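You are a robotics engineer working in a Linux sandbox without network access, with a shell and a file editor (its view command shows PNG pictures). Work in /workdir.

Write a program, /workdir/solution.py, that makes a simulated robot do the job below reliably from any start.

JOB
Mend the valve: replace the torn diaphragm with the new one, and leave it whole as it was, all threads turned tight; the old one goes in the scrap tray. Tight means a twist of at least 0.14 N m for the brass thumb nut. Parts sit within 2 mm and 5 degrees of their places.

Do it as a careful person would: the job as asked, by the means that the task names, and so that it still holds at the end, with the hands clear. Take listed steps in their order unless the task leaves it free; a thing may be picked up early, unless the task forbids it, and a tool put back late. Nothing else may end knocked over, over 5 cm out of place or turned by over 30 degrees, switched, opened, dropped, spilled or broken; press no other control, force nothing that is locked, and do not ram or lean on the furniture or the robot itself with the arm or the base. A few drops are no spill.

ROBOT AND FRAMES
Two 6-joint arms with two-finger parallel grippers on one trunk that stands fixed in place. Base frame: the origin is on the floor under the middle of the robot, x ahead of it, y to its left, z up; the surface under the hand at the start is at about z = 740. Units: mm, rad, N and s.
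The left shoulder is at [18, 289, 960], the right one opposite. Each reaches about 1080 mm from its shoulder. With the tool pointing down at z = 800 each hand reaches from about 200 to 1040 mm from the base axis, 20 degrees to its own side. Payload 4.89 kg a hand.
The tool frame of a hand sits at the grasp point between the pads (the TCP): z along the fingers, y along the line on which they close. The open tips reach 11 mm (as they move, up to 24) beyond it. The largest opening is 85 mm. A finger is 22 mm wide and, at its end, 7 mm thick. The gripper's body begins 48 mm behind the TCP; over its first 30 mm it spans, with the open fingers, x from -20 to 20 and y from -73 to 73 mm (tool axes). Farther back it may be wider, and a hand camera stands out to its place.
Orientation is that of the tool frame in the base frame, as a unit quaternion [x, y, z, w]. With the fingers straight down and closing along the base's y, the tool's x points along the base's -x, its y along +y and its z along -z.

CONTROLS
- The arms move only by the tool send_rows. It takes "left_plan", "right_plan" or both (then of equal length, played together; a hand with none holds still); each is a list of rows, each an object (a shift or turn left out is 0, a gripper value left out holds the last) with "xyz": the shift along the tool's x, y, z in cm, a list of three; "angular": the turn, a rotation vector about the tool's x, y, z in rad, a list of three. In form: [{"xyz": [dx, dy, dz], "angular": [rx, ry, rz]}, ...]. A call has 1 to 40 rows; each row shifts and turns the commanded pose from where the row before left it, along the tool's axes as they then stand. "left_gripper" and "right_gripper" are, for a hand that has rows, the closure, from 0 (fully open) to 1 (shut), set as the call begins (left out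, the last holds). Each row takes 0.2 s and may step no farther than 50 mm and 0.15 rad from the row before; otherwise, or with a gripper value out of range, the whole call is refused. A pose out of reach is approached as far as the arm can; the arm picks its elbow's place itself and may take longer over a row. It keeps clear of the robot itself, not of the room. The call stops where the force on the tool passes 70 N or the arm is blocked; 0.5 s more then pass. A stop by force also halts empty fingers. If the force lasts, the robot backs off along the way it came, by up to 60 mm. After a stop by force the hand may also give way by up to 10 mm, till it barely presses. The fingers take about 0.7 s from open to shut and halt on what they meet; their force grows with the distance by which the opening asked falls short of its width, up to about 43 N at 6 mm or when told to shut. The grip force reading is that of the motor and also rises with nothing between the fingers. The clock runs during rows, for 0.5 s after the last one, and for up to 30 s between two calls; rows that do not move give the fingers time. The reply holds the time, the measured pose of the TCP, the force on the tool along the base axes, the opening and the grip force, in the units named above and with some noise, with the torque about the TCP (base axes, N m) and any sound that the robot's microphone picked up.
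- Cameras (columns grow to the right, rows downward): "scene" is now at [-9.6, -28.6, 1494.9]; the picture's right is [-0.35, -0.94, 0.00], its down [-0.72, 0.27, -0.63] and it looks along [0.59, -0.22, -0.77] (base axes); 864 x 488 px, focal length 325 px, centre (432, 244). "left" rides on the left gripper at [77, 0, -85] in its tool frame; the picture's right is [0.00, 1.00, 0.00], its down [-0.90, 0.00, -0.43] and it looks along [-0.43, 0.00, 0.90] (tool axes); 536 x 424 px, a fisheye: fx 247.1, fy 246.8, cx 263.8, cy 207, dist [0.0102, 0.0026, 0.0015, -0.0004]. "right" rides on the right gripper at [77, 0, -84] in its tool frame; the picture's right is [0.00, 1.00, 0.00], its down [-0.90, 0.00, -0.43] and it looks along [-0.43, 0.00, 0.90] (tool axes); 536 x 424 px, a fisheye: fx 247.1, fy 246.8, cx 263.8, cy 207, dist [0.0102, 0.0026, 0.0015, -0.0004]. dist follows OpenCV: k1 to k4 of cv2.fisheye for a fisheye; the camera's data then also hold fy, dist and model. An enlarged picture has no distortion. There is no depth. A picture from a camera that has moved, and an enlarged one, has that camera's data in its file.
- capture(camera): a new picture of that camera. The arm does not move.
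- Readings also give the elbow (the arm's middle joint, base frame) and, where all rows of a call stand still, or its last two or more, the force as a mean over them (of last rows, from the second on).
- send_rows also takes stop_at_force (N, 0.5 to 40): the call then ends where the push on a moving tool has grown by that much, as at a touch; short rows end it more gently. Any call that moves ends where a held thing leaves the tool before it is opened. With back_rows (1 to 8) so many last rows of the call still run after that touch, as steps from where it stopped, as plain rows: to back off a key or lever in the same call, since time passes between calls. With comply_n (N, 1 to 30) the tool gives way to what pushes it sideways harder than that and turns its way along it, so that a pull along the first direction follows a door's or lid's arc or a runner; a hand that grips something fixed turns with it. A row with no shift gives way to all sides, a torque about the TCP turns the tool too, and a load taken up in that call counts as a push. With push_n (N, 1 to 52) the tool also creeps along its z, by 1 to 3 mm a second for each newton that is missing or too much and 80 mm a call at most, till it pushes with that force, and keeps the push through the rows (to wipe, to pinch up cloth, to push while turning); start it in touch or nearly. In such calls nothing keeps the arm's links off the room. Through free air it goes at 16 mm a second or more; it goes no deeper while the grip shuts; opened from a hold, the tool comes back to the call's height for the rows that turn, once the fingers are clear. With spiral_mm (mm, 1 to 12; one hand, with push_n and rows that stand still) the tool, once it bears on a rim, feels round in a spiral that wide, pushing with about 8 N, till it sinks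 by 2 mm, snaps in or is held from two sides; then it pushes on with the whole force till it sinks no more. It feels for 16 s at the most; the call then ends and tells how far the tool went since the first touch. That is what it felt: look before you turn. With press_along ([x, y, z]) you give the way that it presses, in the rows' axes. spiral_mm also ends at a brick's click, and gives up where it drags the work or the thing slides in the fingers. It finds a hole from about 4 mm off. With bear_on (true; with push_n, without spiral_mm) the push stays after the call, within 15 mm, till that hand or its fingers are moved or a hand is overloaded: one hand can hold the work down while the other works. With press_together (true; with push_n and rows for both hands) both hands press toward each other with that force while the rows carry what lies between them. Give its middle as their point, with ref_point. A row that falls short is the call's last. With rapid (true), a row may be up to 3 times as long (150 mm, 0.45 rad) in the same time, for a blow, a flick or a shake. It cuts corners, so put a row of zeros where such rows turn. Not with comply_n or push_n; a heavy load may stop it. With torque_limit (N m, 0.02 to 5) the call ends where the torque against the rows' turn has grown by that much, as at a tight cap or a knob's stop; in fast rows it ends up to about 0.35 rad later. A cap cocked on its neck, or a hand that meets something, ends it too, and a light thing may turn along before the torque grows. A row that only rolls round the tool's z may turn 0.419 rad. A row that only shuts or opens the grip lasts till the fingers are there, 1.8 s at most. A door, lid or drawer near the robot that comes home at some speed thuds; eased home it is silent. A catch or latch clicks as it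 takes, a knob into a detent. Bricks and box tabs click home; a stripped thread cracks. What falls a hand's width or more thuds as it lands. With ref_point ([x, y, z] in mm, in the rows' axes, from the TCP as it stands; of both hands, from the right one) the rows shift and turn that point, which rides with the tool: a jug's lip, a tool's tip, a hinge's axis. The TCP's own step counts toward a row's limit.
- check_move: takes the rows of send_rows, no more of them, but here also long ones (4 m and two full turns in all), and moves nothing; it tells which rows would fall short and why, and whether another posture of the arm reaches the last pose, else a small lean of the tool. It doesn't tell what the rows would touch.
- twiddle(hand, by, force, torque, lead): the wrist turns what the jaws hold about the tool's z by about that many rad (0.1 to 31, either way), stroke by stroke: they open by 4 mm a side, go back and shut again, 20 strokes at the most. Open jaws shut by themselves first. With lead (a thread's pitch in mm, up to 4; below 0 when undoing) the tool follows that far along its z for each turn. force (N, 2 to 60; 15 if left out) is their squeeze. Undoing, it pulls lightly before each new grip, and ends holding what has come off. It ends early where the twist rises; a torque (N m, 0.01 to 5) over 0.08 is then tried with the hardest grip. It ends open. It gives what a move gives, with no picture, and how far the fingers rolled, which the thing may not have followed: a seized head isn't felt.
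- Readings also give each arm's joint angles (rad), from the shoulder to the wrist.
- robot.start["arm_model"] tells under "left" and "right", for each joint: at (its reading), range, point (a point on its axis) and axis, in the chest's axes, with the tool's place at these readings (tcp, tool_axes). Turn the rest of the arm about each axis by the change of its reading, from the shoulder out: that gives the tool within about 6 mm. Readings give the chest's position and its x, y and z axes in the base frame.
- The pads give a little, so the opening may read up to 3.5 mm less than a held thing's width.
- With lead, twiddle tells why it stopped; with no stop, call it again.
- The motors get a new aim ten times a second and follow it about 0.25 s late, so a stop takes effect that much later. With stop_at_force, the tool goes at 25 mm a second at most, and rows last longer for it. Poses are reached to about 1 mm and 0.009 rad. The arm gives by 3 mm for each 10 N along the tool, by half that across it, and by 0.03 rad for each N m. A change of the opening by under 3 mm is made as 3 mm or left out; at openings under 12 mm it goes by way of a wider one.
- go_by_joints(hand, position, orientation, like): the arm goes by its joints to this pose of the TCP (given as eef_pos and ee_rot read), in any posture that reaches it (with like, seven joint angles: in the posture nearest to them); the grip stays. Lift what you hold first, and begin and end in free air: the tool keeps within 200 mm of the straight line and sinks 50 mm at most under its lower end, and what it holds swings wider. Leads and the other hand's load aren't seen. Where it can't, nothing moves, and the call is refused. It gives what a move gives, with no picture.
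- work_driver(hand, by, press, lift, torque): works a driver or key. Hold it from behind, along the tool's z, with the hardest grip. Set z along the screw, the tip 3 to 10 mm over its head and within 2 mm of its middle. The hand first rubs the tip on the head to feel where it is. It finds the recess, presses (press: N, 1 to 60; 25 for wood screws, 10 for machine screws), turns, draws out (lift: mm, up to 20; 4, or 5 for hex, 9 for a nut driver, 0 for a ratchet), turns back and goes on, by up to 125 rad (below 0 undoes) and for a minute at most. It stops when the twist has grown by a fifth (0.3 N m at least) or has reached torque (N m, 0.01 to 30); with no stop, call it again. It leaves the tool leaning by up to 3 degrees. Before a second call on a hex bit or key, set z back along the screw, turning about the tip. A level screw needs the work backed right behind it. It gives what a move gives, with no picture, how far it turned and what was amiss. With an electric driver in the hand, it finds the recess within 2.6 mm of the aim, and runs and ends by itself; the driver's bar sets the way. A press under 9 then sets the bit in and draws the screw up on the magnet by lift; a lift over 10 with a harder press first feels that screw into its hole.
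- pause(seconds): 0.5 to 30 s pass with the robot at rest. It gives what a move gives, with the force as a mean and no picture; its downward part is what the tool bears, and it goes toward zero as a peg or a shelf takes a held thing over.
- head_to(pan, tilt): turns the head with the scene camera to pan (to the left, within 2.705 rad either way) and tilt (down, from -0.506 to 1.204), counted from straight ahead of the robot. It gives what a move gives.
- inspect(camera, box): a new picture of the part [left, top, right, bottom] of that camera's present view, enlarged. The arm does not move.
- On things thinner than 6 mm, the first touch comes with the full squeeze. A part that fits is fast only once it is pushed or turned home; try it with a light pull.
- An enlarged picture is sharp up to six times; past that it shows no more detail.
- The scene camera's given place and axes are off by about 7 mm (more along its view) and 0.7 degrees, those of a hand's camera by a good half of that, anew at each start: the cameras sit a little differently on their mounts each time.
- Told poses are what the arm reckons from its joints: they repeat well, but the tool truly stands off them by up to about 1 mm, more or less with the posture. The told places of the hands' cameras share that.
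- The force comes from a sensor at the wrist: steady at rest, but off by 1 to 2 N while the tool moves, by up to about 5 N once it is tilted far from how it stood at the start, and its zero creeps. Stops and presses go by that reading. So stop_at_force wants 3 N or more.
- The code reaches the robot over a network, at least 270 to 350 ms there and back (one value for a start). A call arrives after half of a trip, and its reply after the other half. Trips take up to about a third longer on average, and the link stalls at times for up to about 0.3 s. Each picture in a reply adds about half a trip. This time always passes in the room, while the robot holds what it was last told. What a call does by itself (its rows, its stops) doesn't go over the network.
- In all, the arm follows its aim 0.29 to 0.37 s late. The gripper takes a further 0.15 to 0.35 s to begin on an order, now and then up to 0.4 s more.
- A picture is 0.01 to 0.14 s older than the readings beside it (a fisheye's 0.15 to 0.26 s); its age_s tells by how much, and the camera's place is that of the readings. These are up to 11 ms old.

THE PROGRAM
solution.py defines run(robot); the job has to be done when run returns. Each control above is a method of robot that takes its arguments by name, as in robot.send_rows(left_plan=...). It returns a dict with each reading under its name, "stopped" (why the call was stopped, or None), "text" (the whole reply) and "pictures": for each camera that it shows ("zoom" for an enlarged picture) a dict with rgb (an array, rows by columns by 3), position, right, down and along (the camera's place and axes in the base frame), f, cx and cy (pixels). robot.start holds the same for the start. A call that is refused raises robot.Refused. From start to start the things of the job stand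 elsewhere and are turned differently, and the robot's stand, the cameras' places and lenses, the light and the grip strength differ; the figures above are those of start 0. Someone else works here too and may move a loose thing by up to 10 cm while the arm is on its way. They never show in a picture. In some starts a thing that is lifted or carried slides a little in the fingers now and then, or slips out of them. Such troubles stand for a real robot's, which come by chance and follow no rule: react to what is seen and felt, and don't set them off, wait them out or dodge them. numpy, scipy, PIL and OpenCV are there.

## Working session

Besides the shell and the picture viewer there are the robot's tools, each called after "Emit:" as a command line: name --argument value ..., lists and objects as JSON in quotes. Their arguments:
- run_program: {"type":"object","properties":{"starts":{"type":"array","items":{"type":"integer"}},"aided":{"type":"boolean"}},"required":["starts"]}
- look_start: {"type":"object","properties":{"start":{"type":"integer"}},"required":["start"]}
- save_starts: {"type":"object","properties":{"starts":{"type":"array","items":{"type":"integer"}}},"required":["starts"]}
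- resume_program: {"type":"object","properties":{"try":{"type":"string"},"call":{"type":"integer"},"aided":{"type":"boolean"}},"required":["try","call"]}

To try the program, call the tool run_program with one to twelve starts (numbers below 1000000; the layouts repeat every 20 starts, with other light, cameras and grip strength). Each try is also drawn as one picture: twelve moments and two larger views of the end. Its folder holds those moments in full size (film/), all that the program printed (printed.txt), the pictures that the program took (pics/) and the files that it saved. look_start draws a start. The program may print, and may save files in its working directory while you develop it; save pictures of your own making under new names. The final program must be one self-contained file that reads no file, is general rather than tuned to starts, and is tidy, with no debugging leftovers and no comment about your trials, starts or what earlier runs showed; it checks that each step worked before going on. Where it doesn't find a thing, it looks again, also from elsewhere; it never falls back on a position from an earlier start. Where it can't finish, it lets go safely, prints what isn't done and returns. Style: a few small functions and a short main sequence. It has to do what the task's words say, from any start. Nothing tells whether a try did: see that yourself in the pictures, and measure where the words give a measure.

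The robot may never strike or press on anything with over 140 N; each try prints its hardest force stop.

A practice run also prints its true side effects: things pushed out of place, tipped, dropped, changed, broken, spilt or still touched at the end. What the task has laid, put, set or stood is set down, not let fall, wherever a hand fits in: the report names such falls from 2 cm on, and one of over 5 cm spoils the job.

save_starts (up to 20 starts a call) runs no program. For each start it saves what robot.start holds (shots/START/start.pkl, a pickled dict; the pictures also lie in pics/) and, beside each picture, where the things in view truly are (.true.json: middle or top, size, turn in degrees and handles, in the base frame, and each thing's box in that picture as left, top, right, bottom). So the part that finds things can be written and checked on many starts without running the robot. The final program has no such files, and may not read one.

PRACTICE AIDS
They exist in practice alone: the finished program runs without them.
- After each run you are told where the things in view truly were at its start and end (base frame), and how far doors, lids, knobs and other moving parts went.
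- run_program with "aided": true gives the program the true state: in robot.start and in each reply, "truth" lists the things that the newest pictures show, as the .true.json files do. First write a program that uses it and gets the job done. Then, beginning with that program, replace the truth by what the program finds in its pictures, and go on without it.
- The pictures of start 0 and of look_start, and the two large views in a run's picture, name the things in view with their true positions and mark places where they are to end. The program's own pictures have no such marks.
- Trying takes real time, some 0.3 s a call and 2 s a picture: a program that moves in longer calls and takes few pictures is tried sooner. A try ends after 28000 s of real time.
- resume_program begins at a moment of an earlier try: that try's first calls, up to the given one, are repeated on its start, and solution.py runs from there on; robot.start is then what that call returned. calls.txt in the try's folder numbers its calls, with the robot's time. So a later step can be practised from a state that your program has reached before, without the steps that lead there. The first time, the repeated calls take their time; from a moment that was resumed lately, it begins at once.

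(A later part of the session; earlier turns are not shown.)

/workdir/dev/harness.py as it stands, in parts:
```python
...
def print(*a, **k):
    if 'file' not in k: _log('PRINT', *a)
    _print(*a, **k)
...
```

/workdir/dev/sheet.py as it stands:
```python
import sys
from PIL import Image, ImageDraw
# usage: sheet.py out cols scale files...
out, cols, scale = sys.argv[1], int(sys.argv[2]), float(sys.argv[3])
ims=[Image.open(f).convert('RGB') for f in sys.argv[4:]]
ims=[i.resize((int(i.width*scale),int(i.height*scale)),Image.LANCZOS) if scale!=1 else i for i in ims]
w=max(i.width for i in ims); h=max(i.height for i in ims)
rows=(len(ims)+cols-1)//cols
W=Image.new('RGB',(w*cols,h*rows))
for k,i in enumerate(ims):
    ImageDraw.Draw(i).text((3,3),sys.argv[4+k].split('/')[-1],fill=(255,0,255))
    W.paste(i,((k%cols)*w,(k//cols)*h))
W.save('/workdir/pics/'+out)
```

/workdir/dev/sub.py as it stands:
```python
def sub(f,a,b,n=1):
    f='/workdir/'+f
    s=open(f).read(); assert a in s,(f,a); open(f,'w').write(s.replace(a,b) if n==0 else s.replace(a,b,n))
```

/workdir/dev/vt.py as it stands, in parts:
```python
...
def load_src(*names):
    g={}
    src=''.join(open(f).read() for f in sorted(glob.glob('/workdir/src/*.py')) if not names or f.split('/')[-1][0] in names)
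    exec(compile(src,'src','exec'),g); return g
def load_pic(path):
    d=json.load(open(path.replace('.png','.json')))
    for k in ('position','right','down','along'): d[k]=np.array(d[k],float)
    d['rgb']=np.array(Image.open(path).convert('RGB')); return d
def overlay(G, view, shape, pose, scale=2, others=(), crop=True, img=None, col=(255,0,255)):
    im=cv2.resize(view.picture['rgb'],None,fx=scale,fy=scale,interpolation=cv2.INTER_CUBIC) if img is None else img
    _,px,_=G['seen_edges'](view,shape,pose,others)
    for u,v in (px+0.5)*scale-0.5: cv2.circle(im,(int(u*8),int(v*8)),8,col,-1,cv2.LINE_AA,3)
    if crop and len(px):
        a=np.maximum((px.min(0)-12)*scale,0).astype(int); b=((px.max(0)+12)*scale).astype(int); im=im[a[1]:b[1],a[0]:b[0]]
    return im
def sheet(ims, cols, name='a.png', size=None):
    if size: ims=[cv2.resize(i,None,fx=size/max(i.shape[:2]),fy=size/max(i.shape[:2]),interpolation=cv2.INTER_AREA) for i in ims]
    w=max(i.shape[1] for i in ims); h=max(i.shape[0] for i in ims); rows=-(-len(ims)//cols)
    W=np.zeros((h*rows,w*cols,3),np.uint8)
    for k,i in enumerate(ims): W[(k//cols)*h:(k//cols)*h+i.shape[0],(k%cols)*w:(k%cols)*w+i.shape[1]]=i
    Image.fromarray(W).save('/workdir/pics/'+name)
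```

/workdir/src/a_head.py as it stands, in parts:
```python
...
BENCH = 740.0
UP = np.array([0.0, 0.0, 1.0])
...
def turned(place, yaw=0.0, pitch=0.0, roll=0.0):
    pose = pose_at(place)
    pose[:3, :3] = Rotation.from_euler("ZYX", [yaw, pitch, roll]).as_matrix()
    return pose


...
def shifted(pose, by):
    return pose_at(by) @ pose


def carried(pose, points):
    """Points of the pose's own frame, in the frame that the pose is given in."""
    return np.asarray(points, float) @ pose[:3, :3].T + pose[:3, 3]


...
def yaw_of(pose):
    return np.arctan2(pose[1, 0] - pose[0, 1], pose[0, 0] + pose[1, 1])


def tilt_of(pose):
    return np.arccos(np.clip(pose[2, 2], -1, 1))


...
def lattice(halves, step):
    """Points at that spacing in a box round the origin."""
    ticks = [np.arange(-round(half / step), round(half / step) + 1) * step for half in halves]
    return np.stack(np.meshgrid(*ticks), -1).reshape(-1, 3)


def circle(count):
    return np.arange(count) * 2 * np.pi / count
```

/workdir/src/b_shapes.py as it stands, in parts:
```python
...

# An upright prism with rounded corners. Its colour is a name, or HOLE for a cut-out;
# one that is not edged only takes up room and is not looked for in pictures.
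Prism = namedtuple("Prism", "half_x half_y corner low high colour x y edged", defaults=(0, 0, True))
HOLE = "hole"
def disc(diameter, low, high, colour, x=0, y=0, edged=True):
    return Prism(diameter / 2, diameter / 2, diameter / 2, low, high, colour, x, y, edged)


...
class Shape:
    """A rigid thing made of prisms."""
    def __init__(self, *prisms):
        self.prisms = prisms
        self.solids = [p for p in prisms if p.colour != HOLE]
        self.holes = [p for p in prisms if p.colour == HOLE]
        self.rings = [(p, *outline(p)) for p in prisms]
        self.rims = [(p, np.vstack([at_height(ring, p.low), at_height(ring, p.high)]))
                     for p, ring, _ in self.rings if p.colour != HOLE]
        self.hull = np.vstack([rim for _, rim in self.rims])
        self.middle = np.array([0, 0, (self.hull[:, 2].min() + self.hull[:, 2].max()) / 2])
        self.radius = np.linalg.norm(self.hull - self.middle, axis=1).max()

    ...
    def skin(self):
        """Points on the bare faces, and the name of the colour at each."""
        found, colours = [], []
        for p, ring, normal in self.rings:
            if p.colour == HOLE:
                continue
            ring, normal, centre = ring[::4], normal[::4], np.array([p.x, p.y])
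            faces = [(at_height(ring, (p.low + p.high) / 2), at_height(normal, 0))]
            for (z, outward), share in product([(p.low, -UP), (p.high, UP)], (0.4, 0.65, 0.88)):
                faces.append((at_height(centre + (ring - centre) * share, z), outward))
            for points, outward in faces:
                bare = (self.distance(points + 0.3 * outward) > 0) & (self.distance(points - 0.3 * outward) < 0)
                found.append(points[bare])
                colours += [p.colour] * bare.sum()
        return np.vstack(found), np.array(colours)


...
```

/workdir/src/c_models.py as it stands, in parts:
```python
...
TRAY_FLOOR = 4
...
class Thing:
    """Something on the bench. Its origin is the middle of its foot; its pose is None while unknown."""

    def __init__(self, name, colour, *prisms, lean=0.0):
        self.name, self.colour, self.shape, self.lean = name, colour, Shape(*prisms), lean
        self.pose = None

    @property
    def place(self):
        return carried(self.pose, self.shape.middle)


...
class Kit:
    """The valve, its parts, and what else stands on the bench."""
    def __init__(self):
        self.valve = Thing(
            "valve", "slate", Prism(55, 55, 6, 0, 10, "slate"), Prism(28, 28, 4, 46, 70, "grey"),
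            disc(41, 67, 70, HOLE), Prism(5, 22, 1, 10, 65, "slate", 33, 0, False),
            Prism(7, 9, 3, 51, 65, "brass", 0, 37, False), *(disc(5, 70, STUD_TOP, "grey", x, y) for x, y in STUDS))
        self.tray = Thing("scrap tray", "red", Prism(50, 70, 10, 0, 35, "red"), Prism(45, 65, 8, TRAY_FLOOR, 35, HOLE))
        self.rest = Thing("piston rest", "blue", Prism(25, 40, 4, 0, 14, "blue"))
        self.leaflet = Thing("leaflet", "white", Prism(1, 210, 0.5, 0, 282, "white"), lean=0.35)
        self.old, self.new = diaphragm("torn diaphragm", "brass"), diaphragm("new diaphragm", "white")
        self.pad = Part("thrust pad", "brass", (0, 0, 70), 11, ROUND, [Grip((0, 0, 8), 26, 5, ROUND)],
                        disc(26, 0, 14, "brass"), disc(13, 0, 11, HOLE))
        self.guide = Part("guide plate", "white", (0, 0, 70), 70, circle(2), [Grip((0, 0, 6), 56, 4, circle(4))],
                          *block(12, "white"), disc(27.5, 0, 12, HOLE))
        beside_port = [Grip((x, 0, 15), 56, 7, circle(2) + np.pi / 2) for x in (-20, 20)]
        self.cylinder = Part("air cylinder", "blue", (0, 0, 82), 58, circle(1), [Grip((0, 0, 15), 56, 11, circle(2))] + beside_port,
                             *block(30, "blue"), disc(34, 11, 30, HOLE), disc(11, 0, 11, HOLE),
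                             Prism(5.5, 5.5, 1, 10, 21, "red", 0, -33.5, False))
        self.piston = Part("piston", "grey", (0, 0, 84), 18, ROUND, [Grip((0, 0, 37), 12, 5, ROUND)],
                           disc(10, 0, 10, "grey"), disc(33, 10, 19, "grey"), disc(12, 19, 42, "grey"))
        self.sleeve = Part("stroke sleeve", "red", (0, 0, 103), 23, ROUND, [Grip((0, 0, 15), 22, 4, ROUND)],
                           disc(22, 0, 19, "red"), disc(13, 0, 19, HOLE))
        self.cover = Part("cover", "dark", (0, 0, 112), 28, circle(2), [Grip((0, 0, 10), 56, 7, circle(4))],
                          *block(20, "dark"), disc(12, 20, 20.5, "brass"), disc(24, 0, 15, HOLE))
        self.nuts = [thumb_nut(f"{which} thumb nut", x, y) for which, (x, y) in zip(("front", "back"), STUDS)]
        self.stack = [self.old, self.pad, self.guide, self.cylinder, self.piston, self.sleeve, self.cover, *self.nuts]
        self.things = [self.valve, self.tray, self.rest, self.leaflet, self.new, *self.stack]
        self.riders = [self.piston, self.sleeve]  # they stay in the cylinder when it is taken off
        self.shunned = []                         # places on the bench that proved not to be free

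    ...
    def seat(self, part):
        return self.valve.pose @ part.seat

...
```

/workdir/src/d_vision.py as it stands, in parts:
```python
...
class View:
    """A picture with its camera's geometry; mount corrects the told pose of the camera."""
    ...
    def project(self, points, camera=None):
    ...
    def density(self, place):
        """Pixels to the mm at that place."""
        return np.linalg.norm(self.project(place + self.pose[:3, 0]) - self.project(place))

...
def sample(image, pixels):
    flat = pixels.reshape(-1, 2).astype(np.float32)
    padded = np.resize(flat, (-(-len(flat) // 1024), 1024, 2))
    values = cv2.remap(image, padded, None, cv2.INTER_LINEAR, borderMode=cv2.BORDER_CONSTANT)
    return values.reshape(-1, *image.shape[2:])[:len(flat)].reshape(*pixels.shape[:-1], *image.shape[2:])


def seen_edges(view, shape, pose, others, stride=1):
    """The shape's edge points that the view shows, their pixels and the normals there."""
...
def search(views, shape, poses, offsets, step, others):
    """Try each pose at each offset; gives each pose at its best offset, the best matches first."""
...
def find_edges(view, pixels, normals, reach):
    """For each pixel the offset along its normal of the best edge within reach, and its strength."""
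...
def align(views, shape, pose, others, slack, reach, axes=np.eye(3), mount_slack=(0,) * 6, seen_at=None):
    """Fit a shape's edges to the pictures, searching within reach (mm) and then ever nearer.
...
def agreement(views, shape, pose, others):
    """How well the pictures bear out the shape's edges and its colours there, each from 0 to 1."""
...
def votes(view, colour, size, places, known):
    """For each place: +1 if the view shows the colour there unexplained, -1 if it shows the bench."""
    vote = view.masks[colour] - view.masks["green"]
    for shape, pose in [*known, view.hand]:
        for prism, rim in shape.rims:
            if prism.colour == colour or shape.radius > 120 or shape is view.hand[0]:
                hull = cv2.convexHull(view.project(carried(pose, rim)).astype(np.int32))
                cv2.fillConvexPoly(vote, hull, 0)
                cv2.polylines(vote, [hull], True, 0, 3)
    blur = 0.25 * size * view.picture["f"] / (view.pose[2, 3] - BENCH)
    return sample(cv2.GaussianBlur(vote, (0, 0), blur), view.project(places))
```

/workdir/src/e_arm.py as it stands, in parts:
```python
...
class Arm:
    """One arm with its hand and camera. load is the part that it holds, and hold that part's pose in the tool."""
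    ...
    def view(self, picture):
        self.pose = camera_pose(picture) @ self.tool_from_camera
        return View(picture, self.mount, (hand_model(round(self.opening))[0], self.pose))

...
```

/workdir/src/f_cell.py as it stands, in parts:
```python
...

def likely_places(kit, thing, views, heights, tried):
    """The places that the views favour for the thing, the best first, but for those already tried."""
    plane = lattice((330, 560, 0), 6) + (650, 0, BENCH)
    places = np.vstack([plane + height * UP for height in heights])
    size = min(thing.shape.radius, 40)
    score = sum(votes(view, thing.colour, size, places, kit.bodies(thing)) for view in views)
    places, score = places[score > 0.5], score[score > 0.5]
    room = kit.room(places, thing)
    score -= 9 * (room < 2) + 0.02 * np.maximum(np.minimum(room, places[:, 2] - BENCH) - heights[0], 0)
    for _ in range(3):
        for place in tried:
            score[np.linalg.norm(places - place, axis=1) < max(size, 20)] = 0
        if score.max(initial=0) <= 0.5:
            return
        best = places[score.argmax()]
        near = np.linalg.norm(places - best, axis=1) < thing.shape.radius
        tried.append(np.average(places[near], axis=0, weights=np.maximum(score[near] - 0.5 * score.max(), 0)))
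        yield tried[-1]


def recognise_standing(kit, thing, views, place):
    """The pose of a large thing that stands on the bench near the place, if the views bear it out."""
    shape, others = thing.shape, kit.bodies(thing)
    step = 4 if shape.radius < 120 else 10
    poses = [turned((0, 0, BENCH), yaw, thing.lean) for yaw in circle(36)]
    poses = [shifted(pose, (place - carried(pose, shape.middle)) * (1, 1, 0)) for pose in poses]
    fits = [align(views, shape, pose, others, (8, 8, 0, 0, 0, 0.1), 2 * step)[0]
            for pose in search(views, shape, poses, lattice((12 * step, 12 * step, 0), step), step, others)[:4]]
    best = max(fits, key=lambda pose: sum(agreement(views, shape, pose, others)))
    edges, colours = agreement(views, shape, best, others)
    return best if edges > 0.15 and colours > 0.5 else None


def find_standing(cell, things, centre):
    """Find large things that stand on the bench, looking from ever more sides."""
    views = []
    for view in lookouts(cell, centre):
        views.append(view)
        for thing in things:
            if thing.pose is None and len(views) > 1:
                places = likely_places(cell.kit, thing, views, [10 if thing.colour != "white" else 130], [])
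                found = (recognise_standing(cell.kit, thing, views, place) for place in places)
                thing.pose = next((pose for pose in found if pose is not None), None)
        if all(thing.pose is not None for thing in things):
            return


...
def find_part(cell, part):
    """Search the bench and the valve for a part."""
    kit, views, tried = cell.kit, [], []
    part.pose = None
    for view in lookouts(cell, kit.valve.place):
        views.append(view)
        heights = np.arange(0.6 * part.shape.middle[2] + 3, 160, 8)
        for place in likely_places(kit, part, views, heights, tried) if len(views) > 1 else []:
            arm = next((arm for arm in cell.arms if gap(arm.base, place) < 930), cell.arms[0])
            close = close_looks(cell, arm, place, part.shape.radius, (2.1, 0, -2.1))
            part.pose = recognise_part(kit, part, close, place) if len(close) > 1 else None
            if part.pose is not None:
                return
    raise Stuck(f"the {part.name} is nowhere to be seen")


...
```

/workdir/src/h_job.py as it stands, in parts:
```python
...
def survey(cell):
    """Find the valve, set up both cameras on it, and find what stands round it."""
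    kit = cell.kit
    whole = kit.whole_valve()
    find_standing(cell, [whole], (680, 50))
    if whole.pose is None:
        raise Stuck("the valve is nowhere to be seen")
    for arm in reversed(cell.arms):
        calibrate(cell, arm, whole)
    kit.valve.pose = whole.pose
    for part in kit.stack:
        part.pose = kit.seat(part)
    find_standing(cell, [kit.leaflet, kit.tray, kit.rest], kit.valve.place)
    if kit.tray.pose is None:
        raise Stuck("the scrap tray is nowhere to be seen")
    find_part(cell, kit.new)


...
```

```bash
cd /workdir; d=$(ls -d runs/* | tail -1); ls $d; cat $d/log.txt
```

```text
calls.txt
dump_023.pkl
film
film.png
log.txt
ov_001_5_valve.jpg
ov_002_5_valve.jpg
ov_003_5_valve.jpg
ov_004_5_valve.jpg
ov_005_21_calib.jpg
ov_006_21_calib.jpg
ov_007_21_calib.jpg
ov_008_21_calib.jpg
ov_009_21_calib.jpg
ov_010_37_calib.jpg
ov_011_37_calib.jpg
ov_012_37_calib.jpg
ov_013_37_calib.jpg
ov_014_37_calib.jpg
ov_015_41_leaflet.jpg
ov_016_41_leaflet.jpg
ov_017_41_scrap_tray.jpg
ov_018_41_scrap_tray.jpg
ov_019_41_piston_rest.jpg
ov_020_41_piston_rest.jpg
ov_021_54_rec_new_diaphragm.jpg
ov_022_54_rec_new_diaphragm.jpg
ov_023_54_rec_new_diaphragm.jpg
pics
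printed.txt
solution.py
[   5     9s    13r] standing valve [711.6  114.52 750.  ] None agree [0.33 0.26] ov2
[   5     9s    19r] standing valve [634.06 -27.76 750.  ] at [624.54 -53.66 813.5 ] tilt 0.0 yaw -0.3 | err [  4.54  -3.66 -48.5 ] tilt 0 yaw -90.0 agree [0.56 0.65] ov4
[  21    54s    53r] calibrate right [619.99 -51.1  739.9 ] -0.22 [1.76 1.98 3.18] agree [0.78 0.85] ov9
[  37    90s    83r] calibrate left [620.04 -50.08 740.06] -0.13 [ 0.21 -3.96 -4.13] agree [0.75 0.77] ov14
[  41   100s    92r] standing leaflet [843.21 125.01 870.  ] at [869.35  63.63 872.45] tilt 20.1 yaw -0.9 | err [ 7.35 18.63 -0.55] tilt 0 yaw -91.0 agree [0.47 0.72] ov16
[  41   100s    94r] standing scrap tray [ 677.42 -312.48  750.  ] at [ 679.75 -351.73  757.5 ] tilt 0.0 yaw -15.7 agree [0.32 0.52] ov18
[  41   100s    95r] standing piston rest [708.54 119.71 750.  ] at [704.57 125.13 747.  ] tilt 0.0 yaw 179.9 agree [0.6  0.99] ov20
[  54   134s   125r]     after(r, *a, **k); return r
    ~~~~~^^^^^^^^^^^^
  File "solution.py", line 1409, in <lambda>
    _wrap('recognise_part', lambda r, kit, t, views, place: _log('recognise', t.name, place, _err(t, r), _last('rec ' + t.name, True)))
                                                                                                         ~~~~~^^^^^^^^^^^^^^^^^^^^^^^
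  File "solution.py", line 1404, in _last
    if save: _pickle.dump([(v.picture, v.pose, v.hand[1], v.hand[0].prisms) for v in views] + [pose, [(s.prisms, p) for s, p in others], _DEV['truth']], open(f"dump_{_DEV['k']:03d}.pkl", 'wb'))
             ~~~~~~~~~~~~^^^^^^^^^^^^^^^^^^^^^^^^^^^^^^^^^^^^^^^^^^^^^^^^^^^^^^^^^^^^^^^^^^^^^^^^^^^^^^^^^^^^^^^^^^^^^^^^^^^^^^^^^^^^^^^^^^^^^^^^^^^^^^^^^^^^^^^^^^^^^^^^^^^^^^^^^^^^^^^^^^^^^^^^
_pickle.PicklingError: Can't pickle <class '<run_path>.Prism'>: import of module '<run_path>' failed

[  54   134s   125r] end
```

```bash
cd /workdir; d=runs/017_start4; cut -c1-150 $d/calls.txt | sed -n 38,56p; ls $d/film; python3 dev/sheet.py a.png 4 0.8 $d/ov_01[5-9]* $d/ov_02[0-3]* $d/film/*{08,09,10}*
```

```text
38 96.6 s send_rows
39 97.0 s capture
40 100.4 s send_rows
41 100.9 s capture
42 109.1 s send_rows
43 109.6 s capture
44 113.1 s send_rows
45 113.5 s capture
46 121.3 s send_rows
47 121.7 s capture
48 122.3 s inspect
49 127.5 s send_rows
50 127.9 s capture
51 128.5 s inspect
52 133.7 s send_rows
53 134.1 s capture
54 134.7 s inspect
00_0s.png
01_26s.png
02_31s.png
03_49s.png
04_55s.png
05_67s.png
06_77s.png
07_91s.png
08_97s.png
09_121s.png
10_128s.png
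11_135s.png
```

View /workdir/pics/a.png

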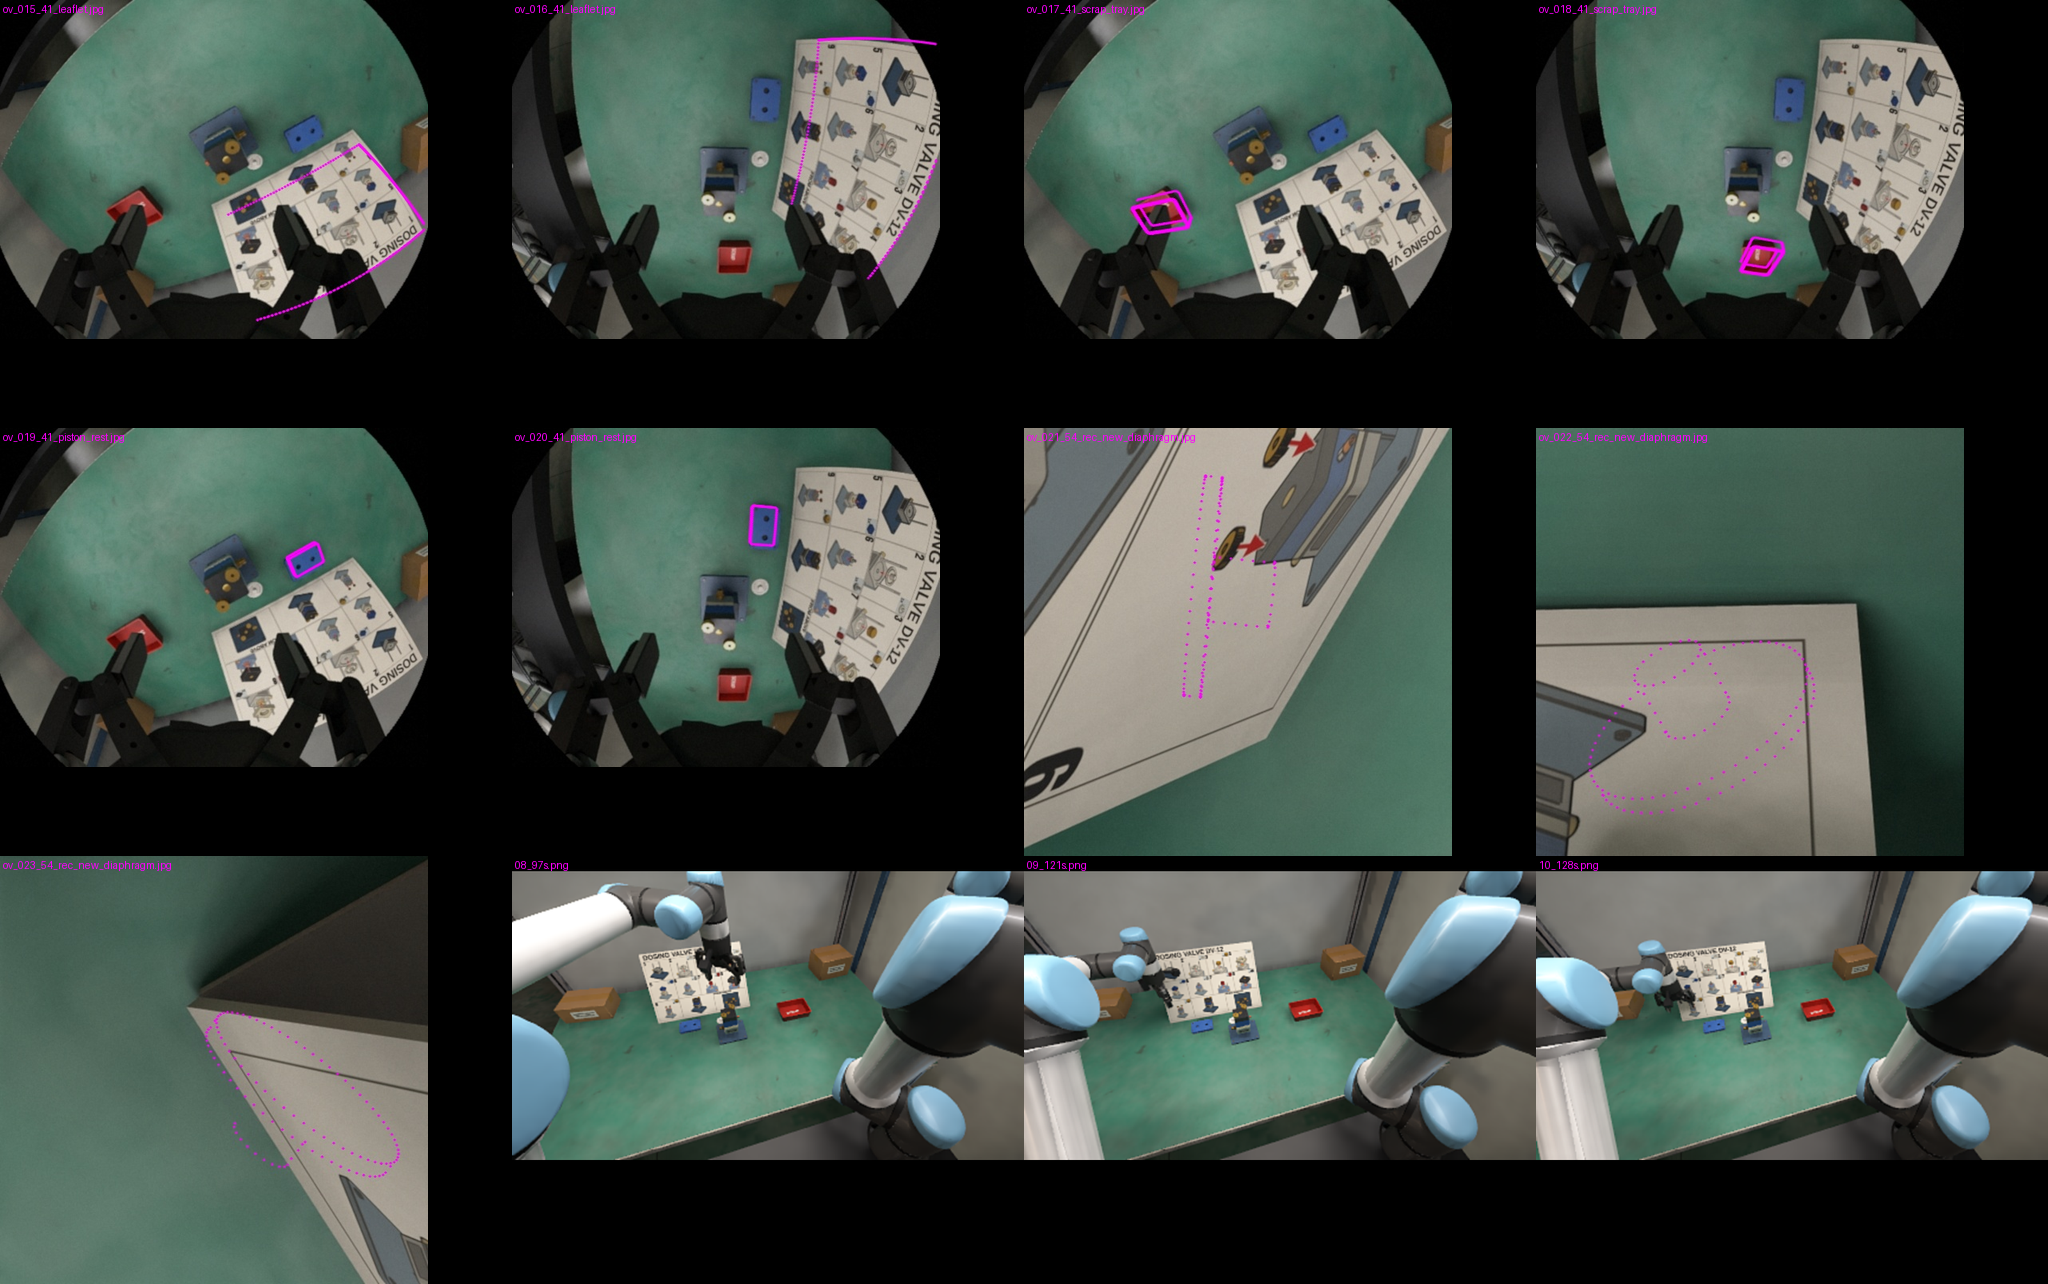

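```bash
cd /workdir/dev; cat > t5.py <<'E'
from vt import *
G=load_src(*'abcde'); globals().update(G)
d='/workdir/runs/017_start4/pics/'
m=np.load('mount4.npy')
nohand=(Shape(disc(1,0,1,'dark')),np.eye(4))
fs=sorted(glob.glob(d+'*_left.png')); print([f[-12:] for f in fs])
views=[View(load_pic(d+f'{k:03d}_left.png'),m,nohand) for k in (39,41)]
res=[]
for lean in (0.3,0.4,0.5,0.6,0.7):
  for x in (755,765,775):
    L=265/np.cos(lean)
    sh=Shape(Prism(0.5,210,0.4,0,L,'white'))
    p,_=align(views,sh,turned((x,45,740),-0.017,lean),[],(8,8,0,0,0.1,0.05),10)
    res.append((agreement(views,sh,p,[])[0],lean,L,p,sh))
res.sort(key=lambda r:-r[0])
for a,lean,L,p,sh in res[:4]: print(round(a,2),lean,L,p[:3,3],tilt_of(p),yaw_of(p))
ims=[overlay(G,v,res[0][4],res[0][3],scale=1,crop=False) for v in views]
# tray rectified at rim and floor heights
for z in (775,744):
  v=views[1]
  X,Y=np.meshgrid(np.arange(-90,90,.4),np.arange(-90,90,.4))
  im=np.clip(sample(v.picture['rgb'].astype(np.float32),v.project(np.stack([670+X,-350+Y,np.full_like(X,z)],-1)))*1.3,0,255).astype(np.uint8).copy()
  for k in range(-80,90,20): cv2.line(im,(int((k+90)*2.5),0),(int((k+90)*2.5),450),(255,255,0),1); cv2.line(im,(0,int((k+90)*2.5)),(450,int((k+90)*2.5)),(255,255,0),1)
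  ims.append(im)
sheet(ims,4)
E
python3 t5.py
```

```text
['000_left.png', '004_left.png', '006_left.png', '032_left.png', '035_left.png', '039_left.png', '043_left.png', '046_left.png', '051_left.png', '053_left.png', '056_left.png', '058_left.png', '061_left.png', '064_left.png', '068_left.png']Traceback (most recent call last):
  File "/workdir/dev/t5.py", line 7, in <module>
    views=[View(load_pic(d+f'{k:03d}_left.png'),m,nohand) for k in (39,41)]
                ~~~~~~~~^^^^^^^^^^^^^^^^^^^^^^^
  File "/workdir/dev/vt.py", line 11, in load_pic
    d=json.load(open(path.replace('.png','.json')))
                ~~~~^^^^^^^^^^^^^^^^^^^^^^^^^^^^^^
FileNotFoundError: [Errno 2] No such file or directory: '/workdir/runs/017_start4/pics/041_left.json'
```

View /workdir/pics/a.png

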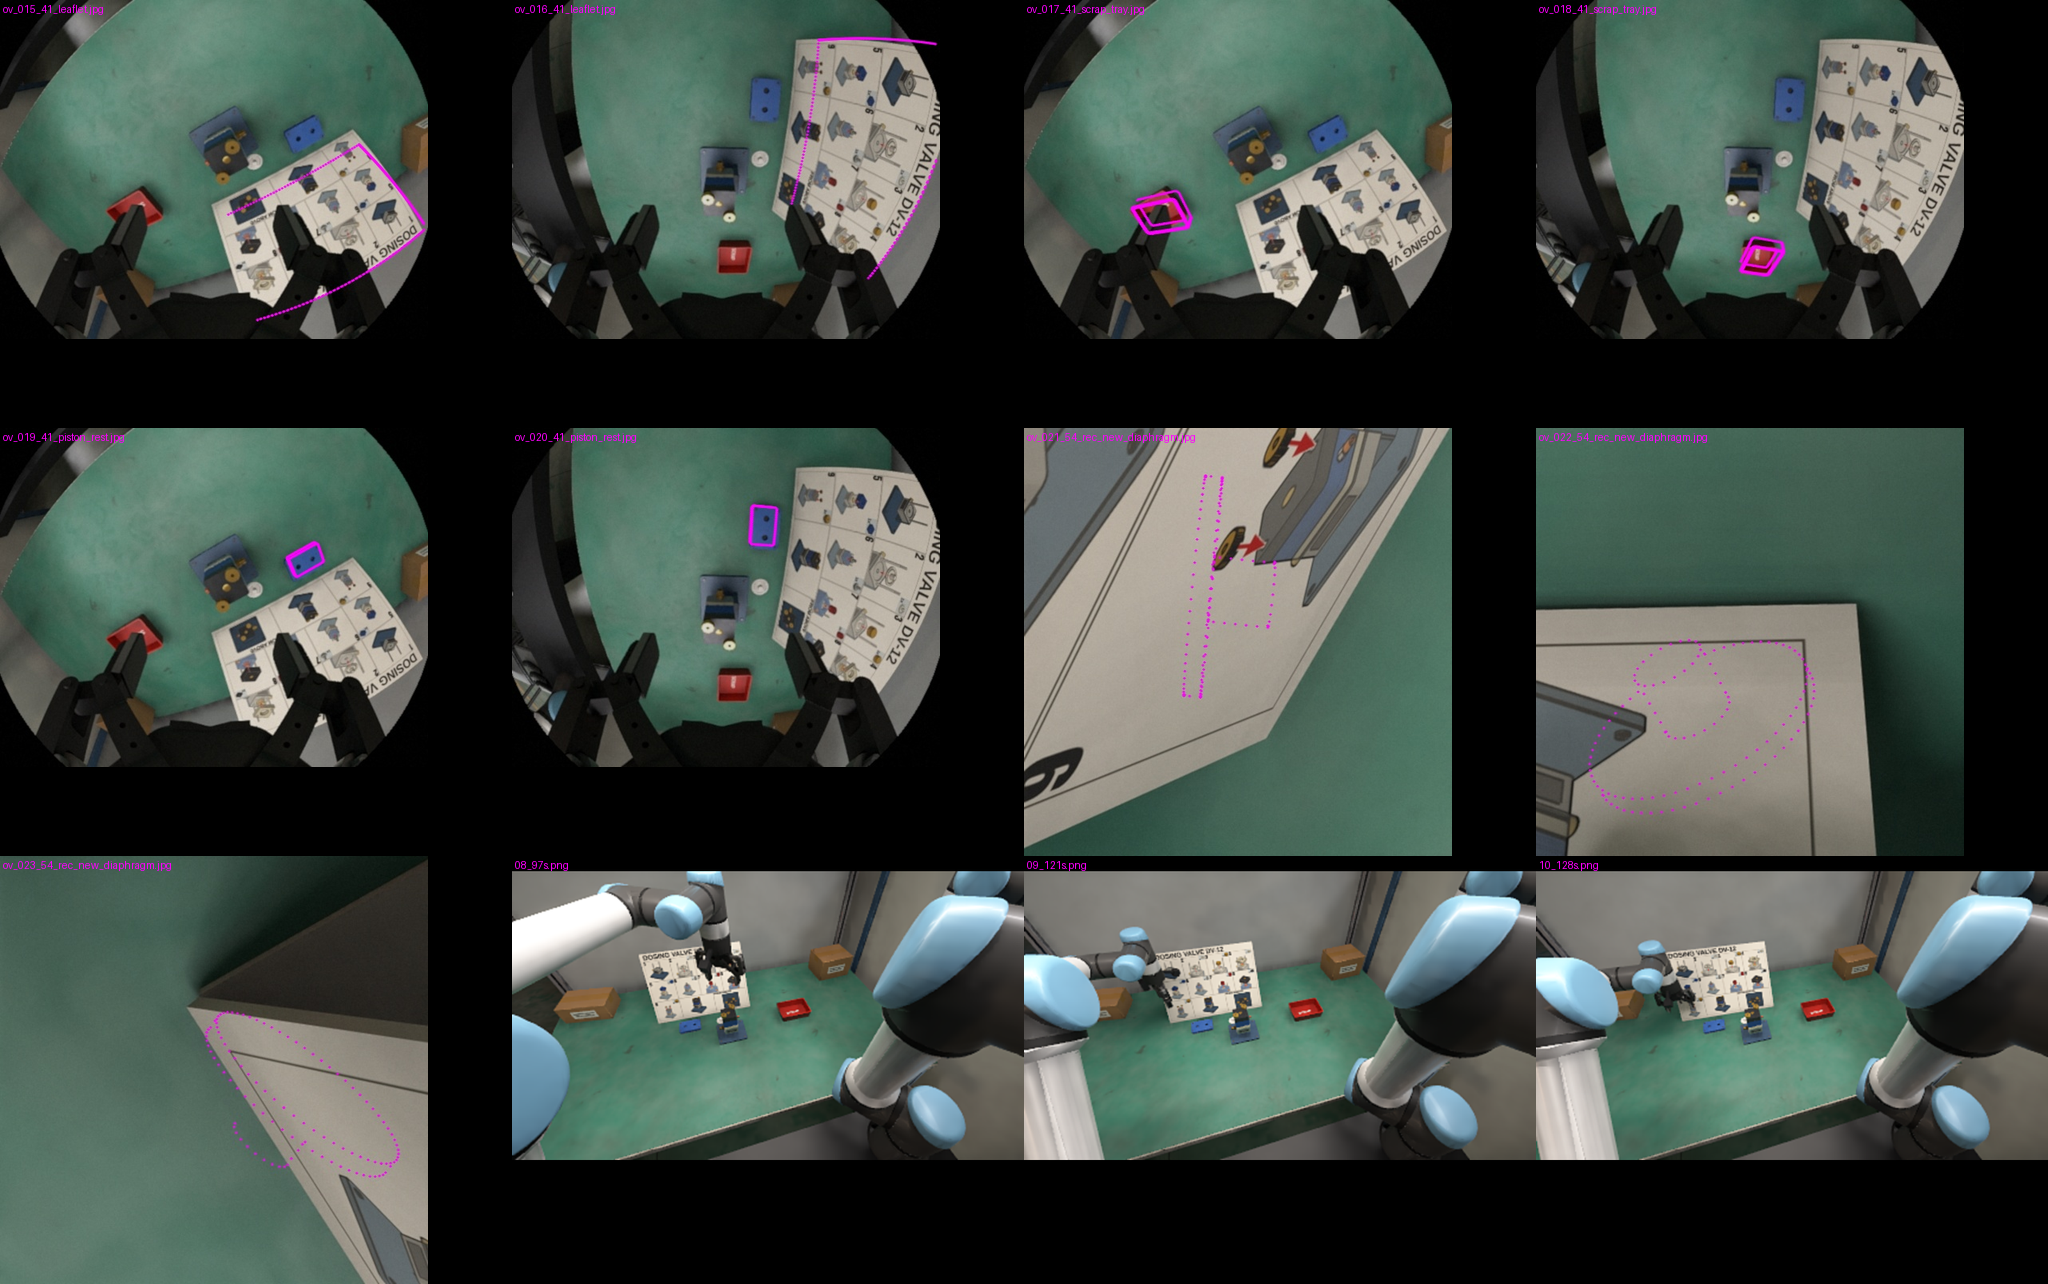

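```bash
cd /workdir/dev; sed -i 's/(39,41)/(51,53)/' t5.py; rm ../pics/a.png; python3 t5.py | tail -4
```

```text
0.87 0.5 301.9658907410055 [765.57  54.77 742.35] 0.5315428511078885 -0.013250921868726444
0.8 0.5 301.9658907410055 [764.83  43.54 743.79] 0.550071768925533 -0.012686115333138613
0.75 0.4 287.7116735215582 [762.7   53.73 748.8 ] 0.5357371568067811 -0.020795060227685767
0.75 0.4 287.7116735215582 [762.74  53.7  748.89] 0.5369737938571997 -0.020034341266684665
```

View /workdir/pics/a.png

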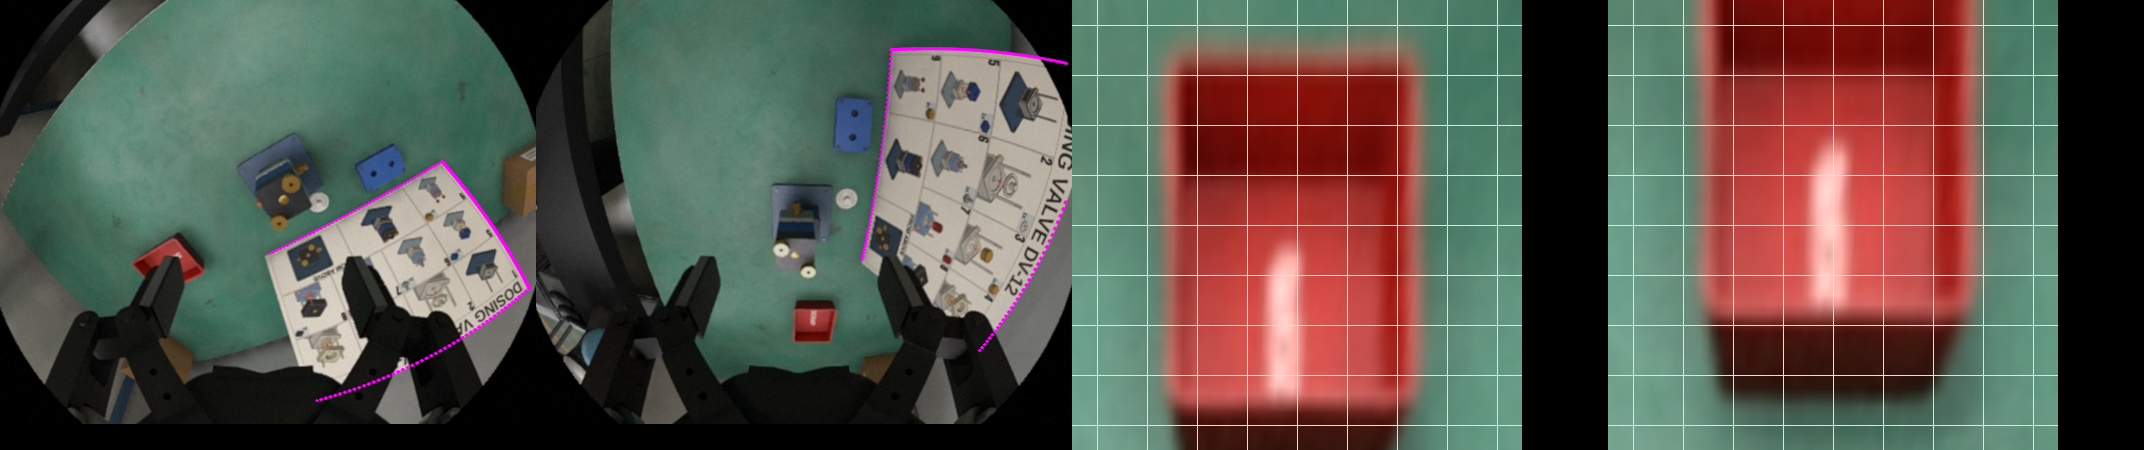

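```bash
cd /workdir/dev; python3 - <<'E'
from sub import sub
f='src/c_models.py'
sub(f,'''    """Something on the bench. Its origin is the middle of its foot; its pose is None while unknown."""

    def __init__(self, name, colour, *prisms, lean=0.0):
        self.name, self.colour, self.shape, self.lean = name, colour, Shape(*prisms), lean
''','''    """Something on the bench. stance is how it stands on its spot; its pose is None while unknown."""

    def __init__(self, name, colour, *prisms, stance=np.eye(4)):
        self.name, self.colour, self.shape, self.stance = name, colour, Shape(*prisms), stance
''')
sub(f,'''Prism(50, 70, 10, 0, 35, "red"), Prism(45, 65, 8, TRAY_FLOOR, 35, HOLE))''',
'''Prism(50, 70, 8, 33, 35, "red"), Prism(43, 63, 6, 0, 2, "red"),
                          Prism(46, 66, 6, 8, 33, "red", edged=False), Prism(43, 63, 4, TRAY_FLOOR, 35, HOLE, edged=False))''')
sub(f,'''Prism(1, 210, 0.5, 0, 282, "white"), lean=0.35)''','''Prism(152, 210, 1, -1, 0, "white"),
                             Prism(152, 210, 1, -150, -1, None, edged=False), stance=turned((0, 0, 133), 0, -np.pi / 3))''')
f='src/b_shapes.py'
sub(f,'''        self.middle = np.array([0, 0, (self.hull[:, 2].min() + self.hull[:, 2].max()) / 2])
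''','''        faces = [z for p in self.solids if p.colour for z in (p.low, p.high)]
        self.middle = (min(faces) + max(faces)) / 2 * UP
''')
sub(f,'''            if p.colour == HOLE:
                continue
            ring, normal, centre''','''            if p.colour in (HOLE, None):
                continue
            ring, normal, centre''')
sub(f,'''Its colour is a name, or HOLE for a cut-out;
# one that is not edged only takes up room and is not looked for in pictures.''','''Its colour is a name, None if unknown, or HOLE
# for a cut-out. The edges of one that is not edged are not looked for in pictures.''')
f='src/d_vision.py'
sub(f,'''    vote = view.masks[colour] - view.masks["green"]
    for shape, pose in [*known, view.hand]:
        for prism, rim in shape.rims:
            if prism.colour == colour or shape.radius > 120 or shape is view.hand[0]:
                hull = cv2.convexHull(view.project(carried(pose, rim)).astype(np.int32))
                cv2.fillConvexPoly(vote, hull, 0)
                cv2.polylines(vote, [hull], True, 0, 3)
    blur = 0.25 * size * view.picture["f"] / (view.pose[2, 3] - BENCH)
    return sample(cv2.GaussianBlur(vote, (0, 0), blur), view.project(places))
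''','''    mask = view.masks[colour].copy()
    for shape, pose in [*known, view.hand]:
        for prism, rim in shape.rims:
            if prism.colour == colour or (prism.colour and prism.half_y > 100) or shape is view.hand[0]:
                hull = cv2.convexHull(view.project(carried(pose, rim)).astype(np.int32))
                cv2.fillConvexPoly(mask, hull, 0)
                cv2.polylines(mask, [hull], True, 0, 3)
    size *= view.picture["f"] / (view.pose[2, 3] - BENCH)
    vote = cv2.GaussianBlur(mask - view.masks["green"], (0, 0), 0.2 * size) - cv2.GaussianBlur(mask, (0, 0), 2 * size)
    return sample(vote, view.project(places))
''')
sub(f,'''+1 if the view shows the colour there unexplained, -1 if it shows the bench."""''','''+1 if the view shows an unexplained patch of that colour and radius, -1 if the bench."""''')
f='src/f_cell.py'
sub(f,'''    size = min(thing.shape.radius, 40)
''','''    size = min(thing.shape.radius, 150)
''')
sub(f,'''    plane = lattice((330, 560, 0), 6) + (650, 0, BENCH)
''','''    plane = lattice((330, 480, 0), 5) + (*centre[:2], BENCH)
''')
sub(f,"def likely_places(kit, thing, views, heights, tried):","def likely_places(kit, thing, views, centre, heights, tried):")
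sub(f,'''    for _ in range(3):
        for place in tried:''','''    score -= 0.001 * np.linalg.norm((places - centre)[:, :2], axis=1)
    for _ in range(3):
        for place in tried:''')
sub(f,"if score.max(initial=0) <= 0.5:","if score.max(initial=0) <= 0.25:")
sub(f,"places, score = places[score > 0.5], score[score > 0.5]","places, score = places[score > 0.25], score[score > 0.25]")
sub(f,'''likely_places(cell.kit, thing, views, [10 if thing.colour != "white" else 130], [])''','''likely_places(cell.kit, thing, views, centre, [thing.stance[2, 3] + 10], [])''')
sub(f,"likely_places(kit, part, views, heights, tried)","likely_places(kit, part, views, kit.valve.place, heights, tried)")
sub(f,'''    poses = [turned((0, 0, BENCH), yaw, thing.lean) for yaw in circle(36)]
    poses = [shifted(pose, (place - carried(pose, shape.middle)) * (1, 1, 0)) for pose in poses]
''','''    poses = [turned((*place[:2], BENCH), yaw) @ thing.stance for yaw in circle(36)]
''')
sub(f,"lattice((12 * step, 12 * step, 0), step)","lattice((14 * step, 14 * step, 0), step)")
sub('src/h_job.py',"(680, 50))","np.array([680, 50, BENCH]))")
f='dev/harness.py'
sub(f,"v.hand[0].prisms) for v in views] + [pose, [(s.prisms, p) for s, p in others]","[tuple(q) for q in v.hand[0].prisms]) for v in views] + [pose, [([tuple(q) for q in s.prisms], p) for s, p in others]")
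sub(f,"if save: _pickle.dump(","if save: _pickle.dump(")
E
cat > t6.py <<'E'
from vt import *
G=load_src(*'abcdef'); globals().update(G)
d='/workdir/runs/017_start4/pics/'
m=np.load('mount4.npy'); st=pickle.load(open('/workdir/shots/4/start.pkl','rb'))
class R: start=st
arm=Arm(R,'left'); arm.mount=m
views=[arm.view(load_pic(d+f'{k:03d}_left.png')) for k in (51,53)]
kit=Kit(); kit.valve.pose=turned((620,-50,740))
for p in kit.stack: p.pose=kit.seat(p)
ims=[]
for th in (kit.leaflet,kit.tray,kit.rest):
    t=time.time()
    for place in likely_places(kit,th,views,kit.valve.place,[th.stance[2,3]+10],[]):
        p=recognise_standing(kit,th,views,place); print(th.name,place,None if p is None else (p[:3,3],np.degrees(np.arctan2(-p[0,1],p[1,1])),agreement(views,th.shape,p,[])),time.time()-t)
        if p is not None: th.pose=p; break
print(list(likely_places(kit,kit.new,views,kit.valve.place,np.arange(7,160,8),[])))
for v in views:
    im=v.picture['rgb'].copy()
    for th in (kit.leaflet,kit.tray,kit.rest): im=overlay(G,v,th.shape,th.pose,scale=1,crop=False,img=im)
    ims.append(im)
sheet(ims,2)
E
python3 t6.py
```

```text
leaflet [821.52 110.26 883.  ] (array([841.22,  46.35, 873.  ]), np.float64(-0.798159868106713), (np.float32(0.6954757), np.float64(0.6398470908717105))) 1.3560097217559814
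piston rest [707.87 118.84 750.  ] (array([703.99, 115.3 , 740.  ]), np.float64(179.71944498961477), (np.float32(0.632734), np.float64(0.9973865855823864))) 1.4507713317871094
[array([707.22, -14.26, 751.57]), array([696.23,  -7.79, 774.11]), array([645.01, -14.57, 871.17])]Traceback (most recent call last):
  File "/workdir/dev/t6.py", line 19, in <module>
    for th in (kit.leaflet,kit.tray,kit.rest): im=overlay(G,v,th.shape,th.pose,scale=1,crop=False,img=im)
                                                  ~~~~~~~^^^^^^^^^^^^^^^^^^^^^^^^^^^^^^^^^^^^^^^^^^^^^^^^
  File "/workdir/dev/vt.py", line 16, in overlay
    _,px,_=G['seen_edges'](view,shape,pose,others)
           ~~~~~~~~~~~~~~~^^^^^^^^^^^^^^^^^^^^^^^^
  File "src", line 399, in seen_edges
  File "src", line 60, in local
TypeError: 'NoneType' object is not subscriptable
```

```bash
cd /workdir/dev; python3 - <<'E'
from sub import sub
sub('src/d_vision.py','(0, 0), 0.2 * size)','(0, 0), 0.1 * size + 0.7)')
E
python3 t6.py; cat > fitdims.py <<'E'
from vt import *
G=load_src(*'abcde'); globals().update(G)
nohand=(Shape(disc(1,0,1,'dark')),np.eye(4))
from scipy.optimize import minimize
def fitdims(views, make, x0, pose, slack, others=(), rounds=(3,2,1,0.6), steps=None):
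    """coordinate search on model dimensions, by edge agreement with fine offsets"""
    x=np.array(x0,float)
    def score(x,pose,reach):
        sh=Shape(*make(*x)); tot=0;n=0
        for v in views:
            _,px,nr=seen_edges(v,sh,pose,others)
            den=v.density(carried(pose,sh.middle)); off,st=find_edges(v,px,nr,max(2,reach*den))
            tot+=(np.clip(st/5,0,1)*np.exp(-(off/(0.5*reach*den))**2)).sum(); n+=len(px)
        return tot/n
    for reach in rounds:
        for it in range(2):
            pose=align(views,Shape(*make(*x)),pose,others,slack,reach)[0]
            for i in range(len(x)):
                c=[x+np.eye(len(x))[i]*d*reach for d in (0,-.25,.25,-.5,.5,-1,1)]
                x=max(c,key=lambda y:score(y,pose,reach))
    return x,pose,score(x,pose,0.6)
E
cat > t7.py <<'E'
from fitdims import *
m=np.load('mount0.npy')
v=[View(load_pic('/workdir/runs/006_start0/pics/166_zoom.png'),m,nohand),View(load_pic('/workdir/runs/015_start0/pics/024_zoom.png'),m,nohand)]
mk=lambda a,b,h:[Prism(a,b,4,0,h,'blue')]
sh=Shape(*mk(28,44,12)); p=search(v,sh,[turned((640,130,740))],lattice((50,50,0),2),2,[])[0]
x,p,s=fitdims(v,mk,(28,44,12),p,(3,3,0,0,0,.05)); print('rest',x,p[:3,3],s)
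ims=[overlay(G,w,Shape(*mk(*x)),p,scale=2) for w in v]
v=[View(load_pic(f'/workdir/runs/{f}_zoom.png'),m,nohand) for f in ('007_start0/pics/181','015_start0/pics/024','015_start0/pics/027','008_start0/pics/183')]
mk=lambda a,b,h,lo:[Prism(a,b,6,0,h,'slate'),Prism(28,28,4,lo,70,'grey'),Prism(28,28,4,70,132,'grey',edged=False)]
x,p,s=fitdims(v[:3],mk,(55,55,10,46),turned((569.6,-50.3,740.4)),(3,3,0,0,0,0)); print('base',x,p[:3,3],s)
ims+=[overlay(G,v[2],Shape(*mk(*x)),p,scale=1)]
kit=Kit(); V=turned((569.6,-50.3,740.4))
ims+=[overlay(G,v[3],kit.valve.shape,V,scale=2)]
sheet(ims,4,size=480)
E
python3 t7.py
```

```text
leaflet [814.52 109.01 883.  ] (array([841.21,  46.34, 873.  ]), np.float64(-0.7961850412374604), (np.float32(0.6941028), np.float64(0.6400799239309211))) 1.4825217723846436
scrap tray [ 680.06 -309.59  750.  ] (array([ 670.73, -349.21,  740.  ]), np.float64(3.091455217602008), (np.float32(0.75364363), np.float64(0.7212774388136063))) 2.0394084453582764
piston rest [706.82 109.28 750.  ] (array([705.16, 124.54, 740.  ]), np.float64(2.986229875115118), (np.float32(0.60898054), np.float64(0.9921038237983281))) 1.5213770866394043
[array([708.06, -14.6 , 750.98]), array([696.45,  -8.48, 773.9 ]), array([636.18, -64.54, 891.79])]
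rest [29.9  45.15 12.35] [660.58 119.36 740.  ] 0.474031997238497
base [60.35 59.5   8.85 42.5 ] [570.83 -50.48 740.4 ] 0.3667438383287763
```

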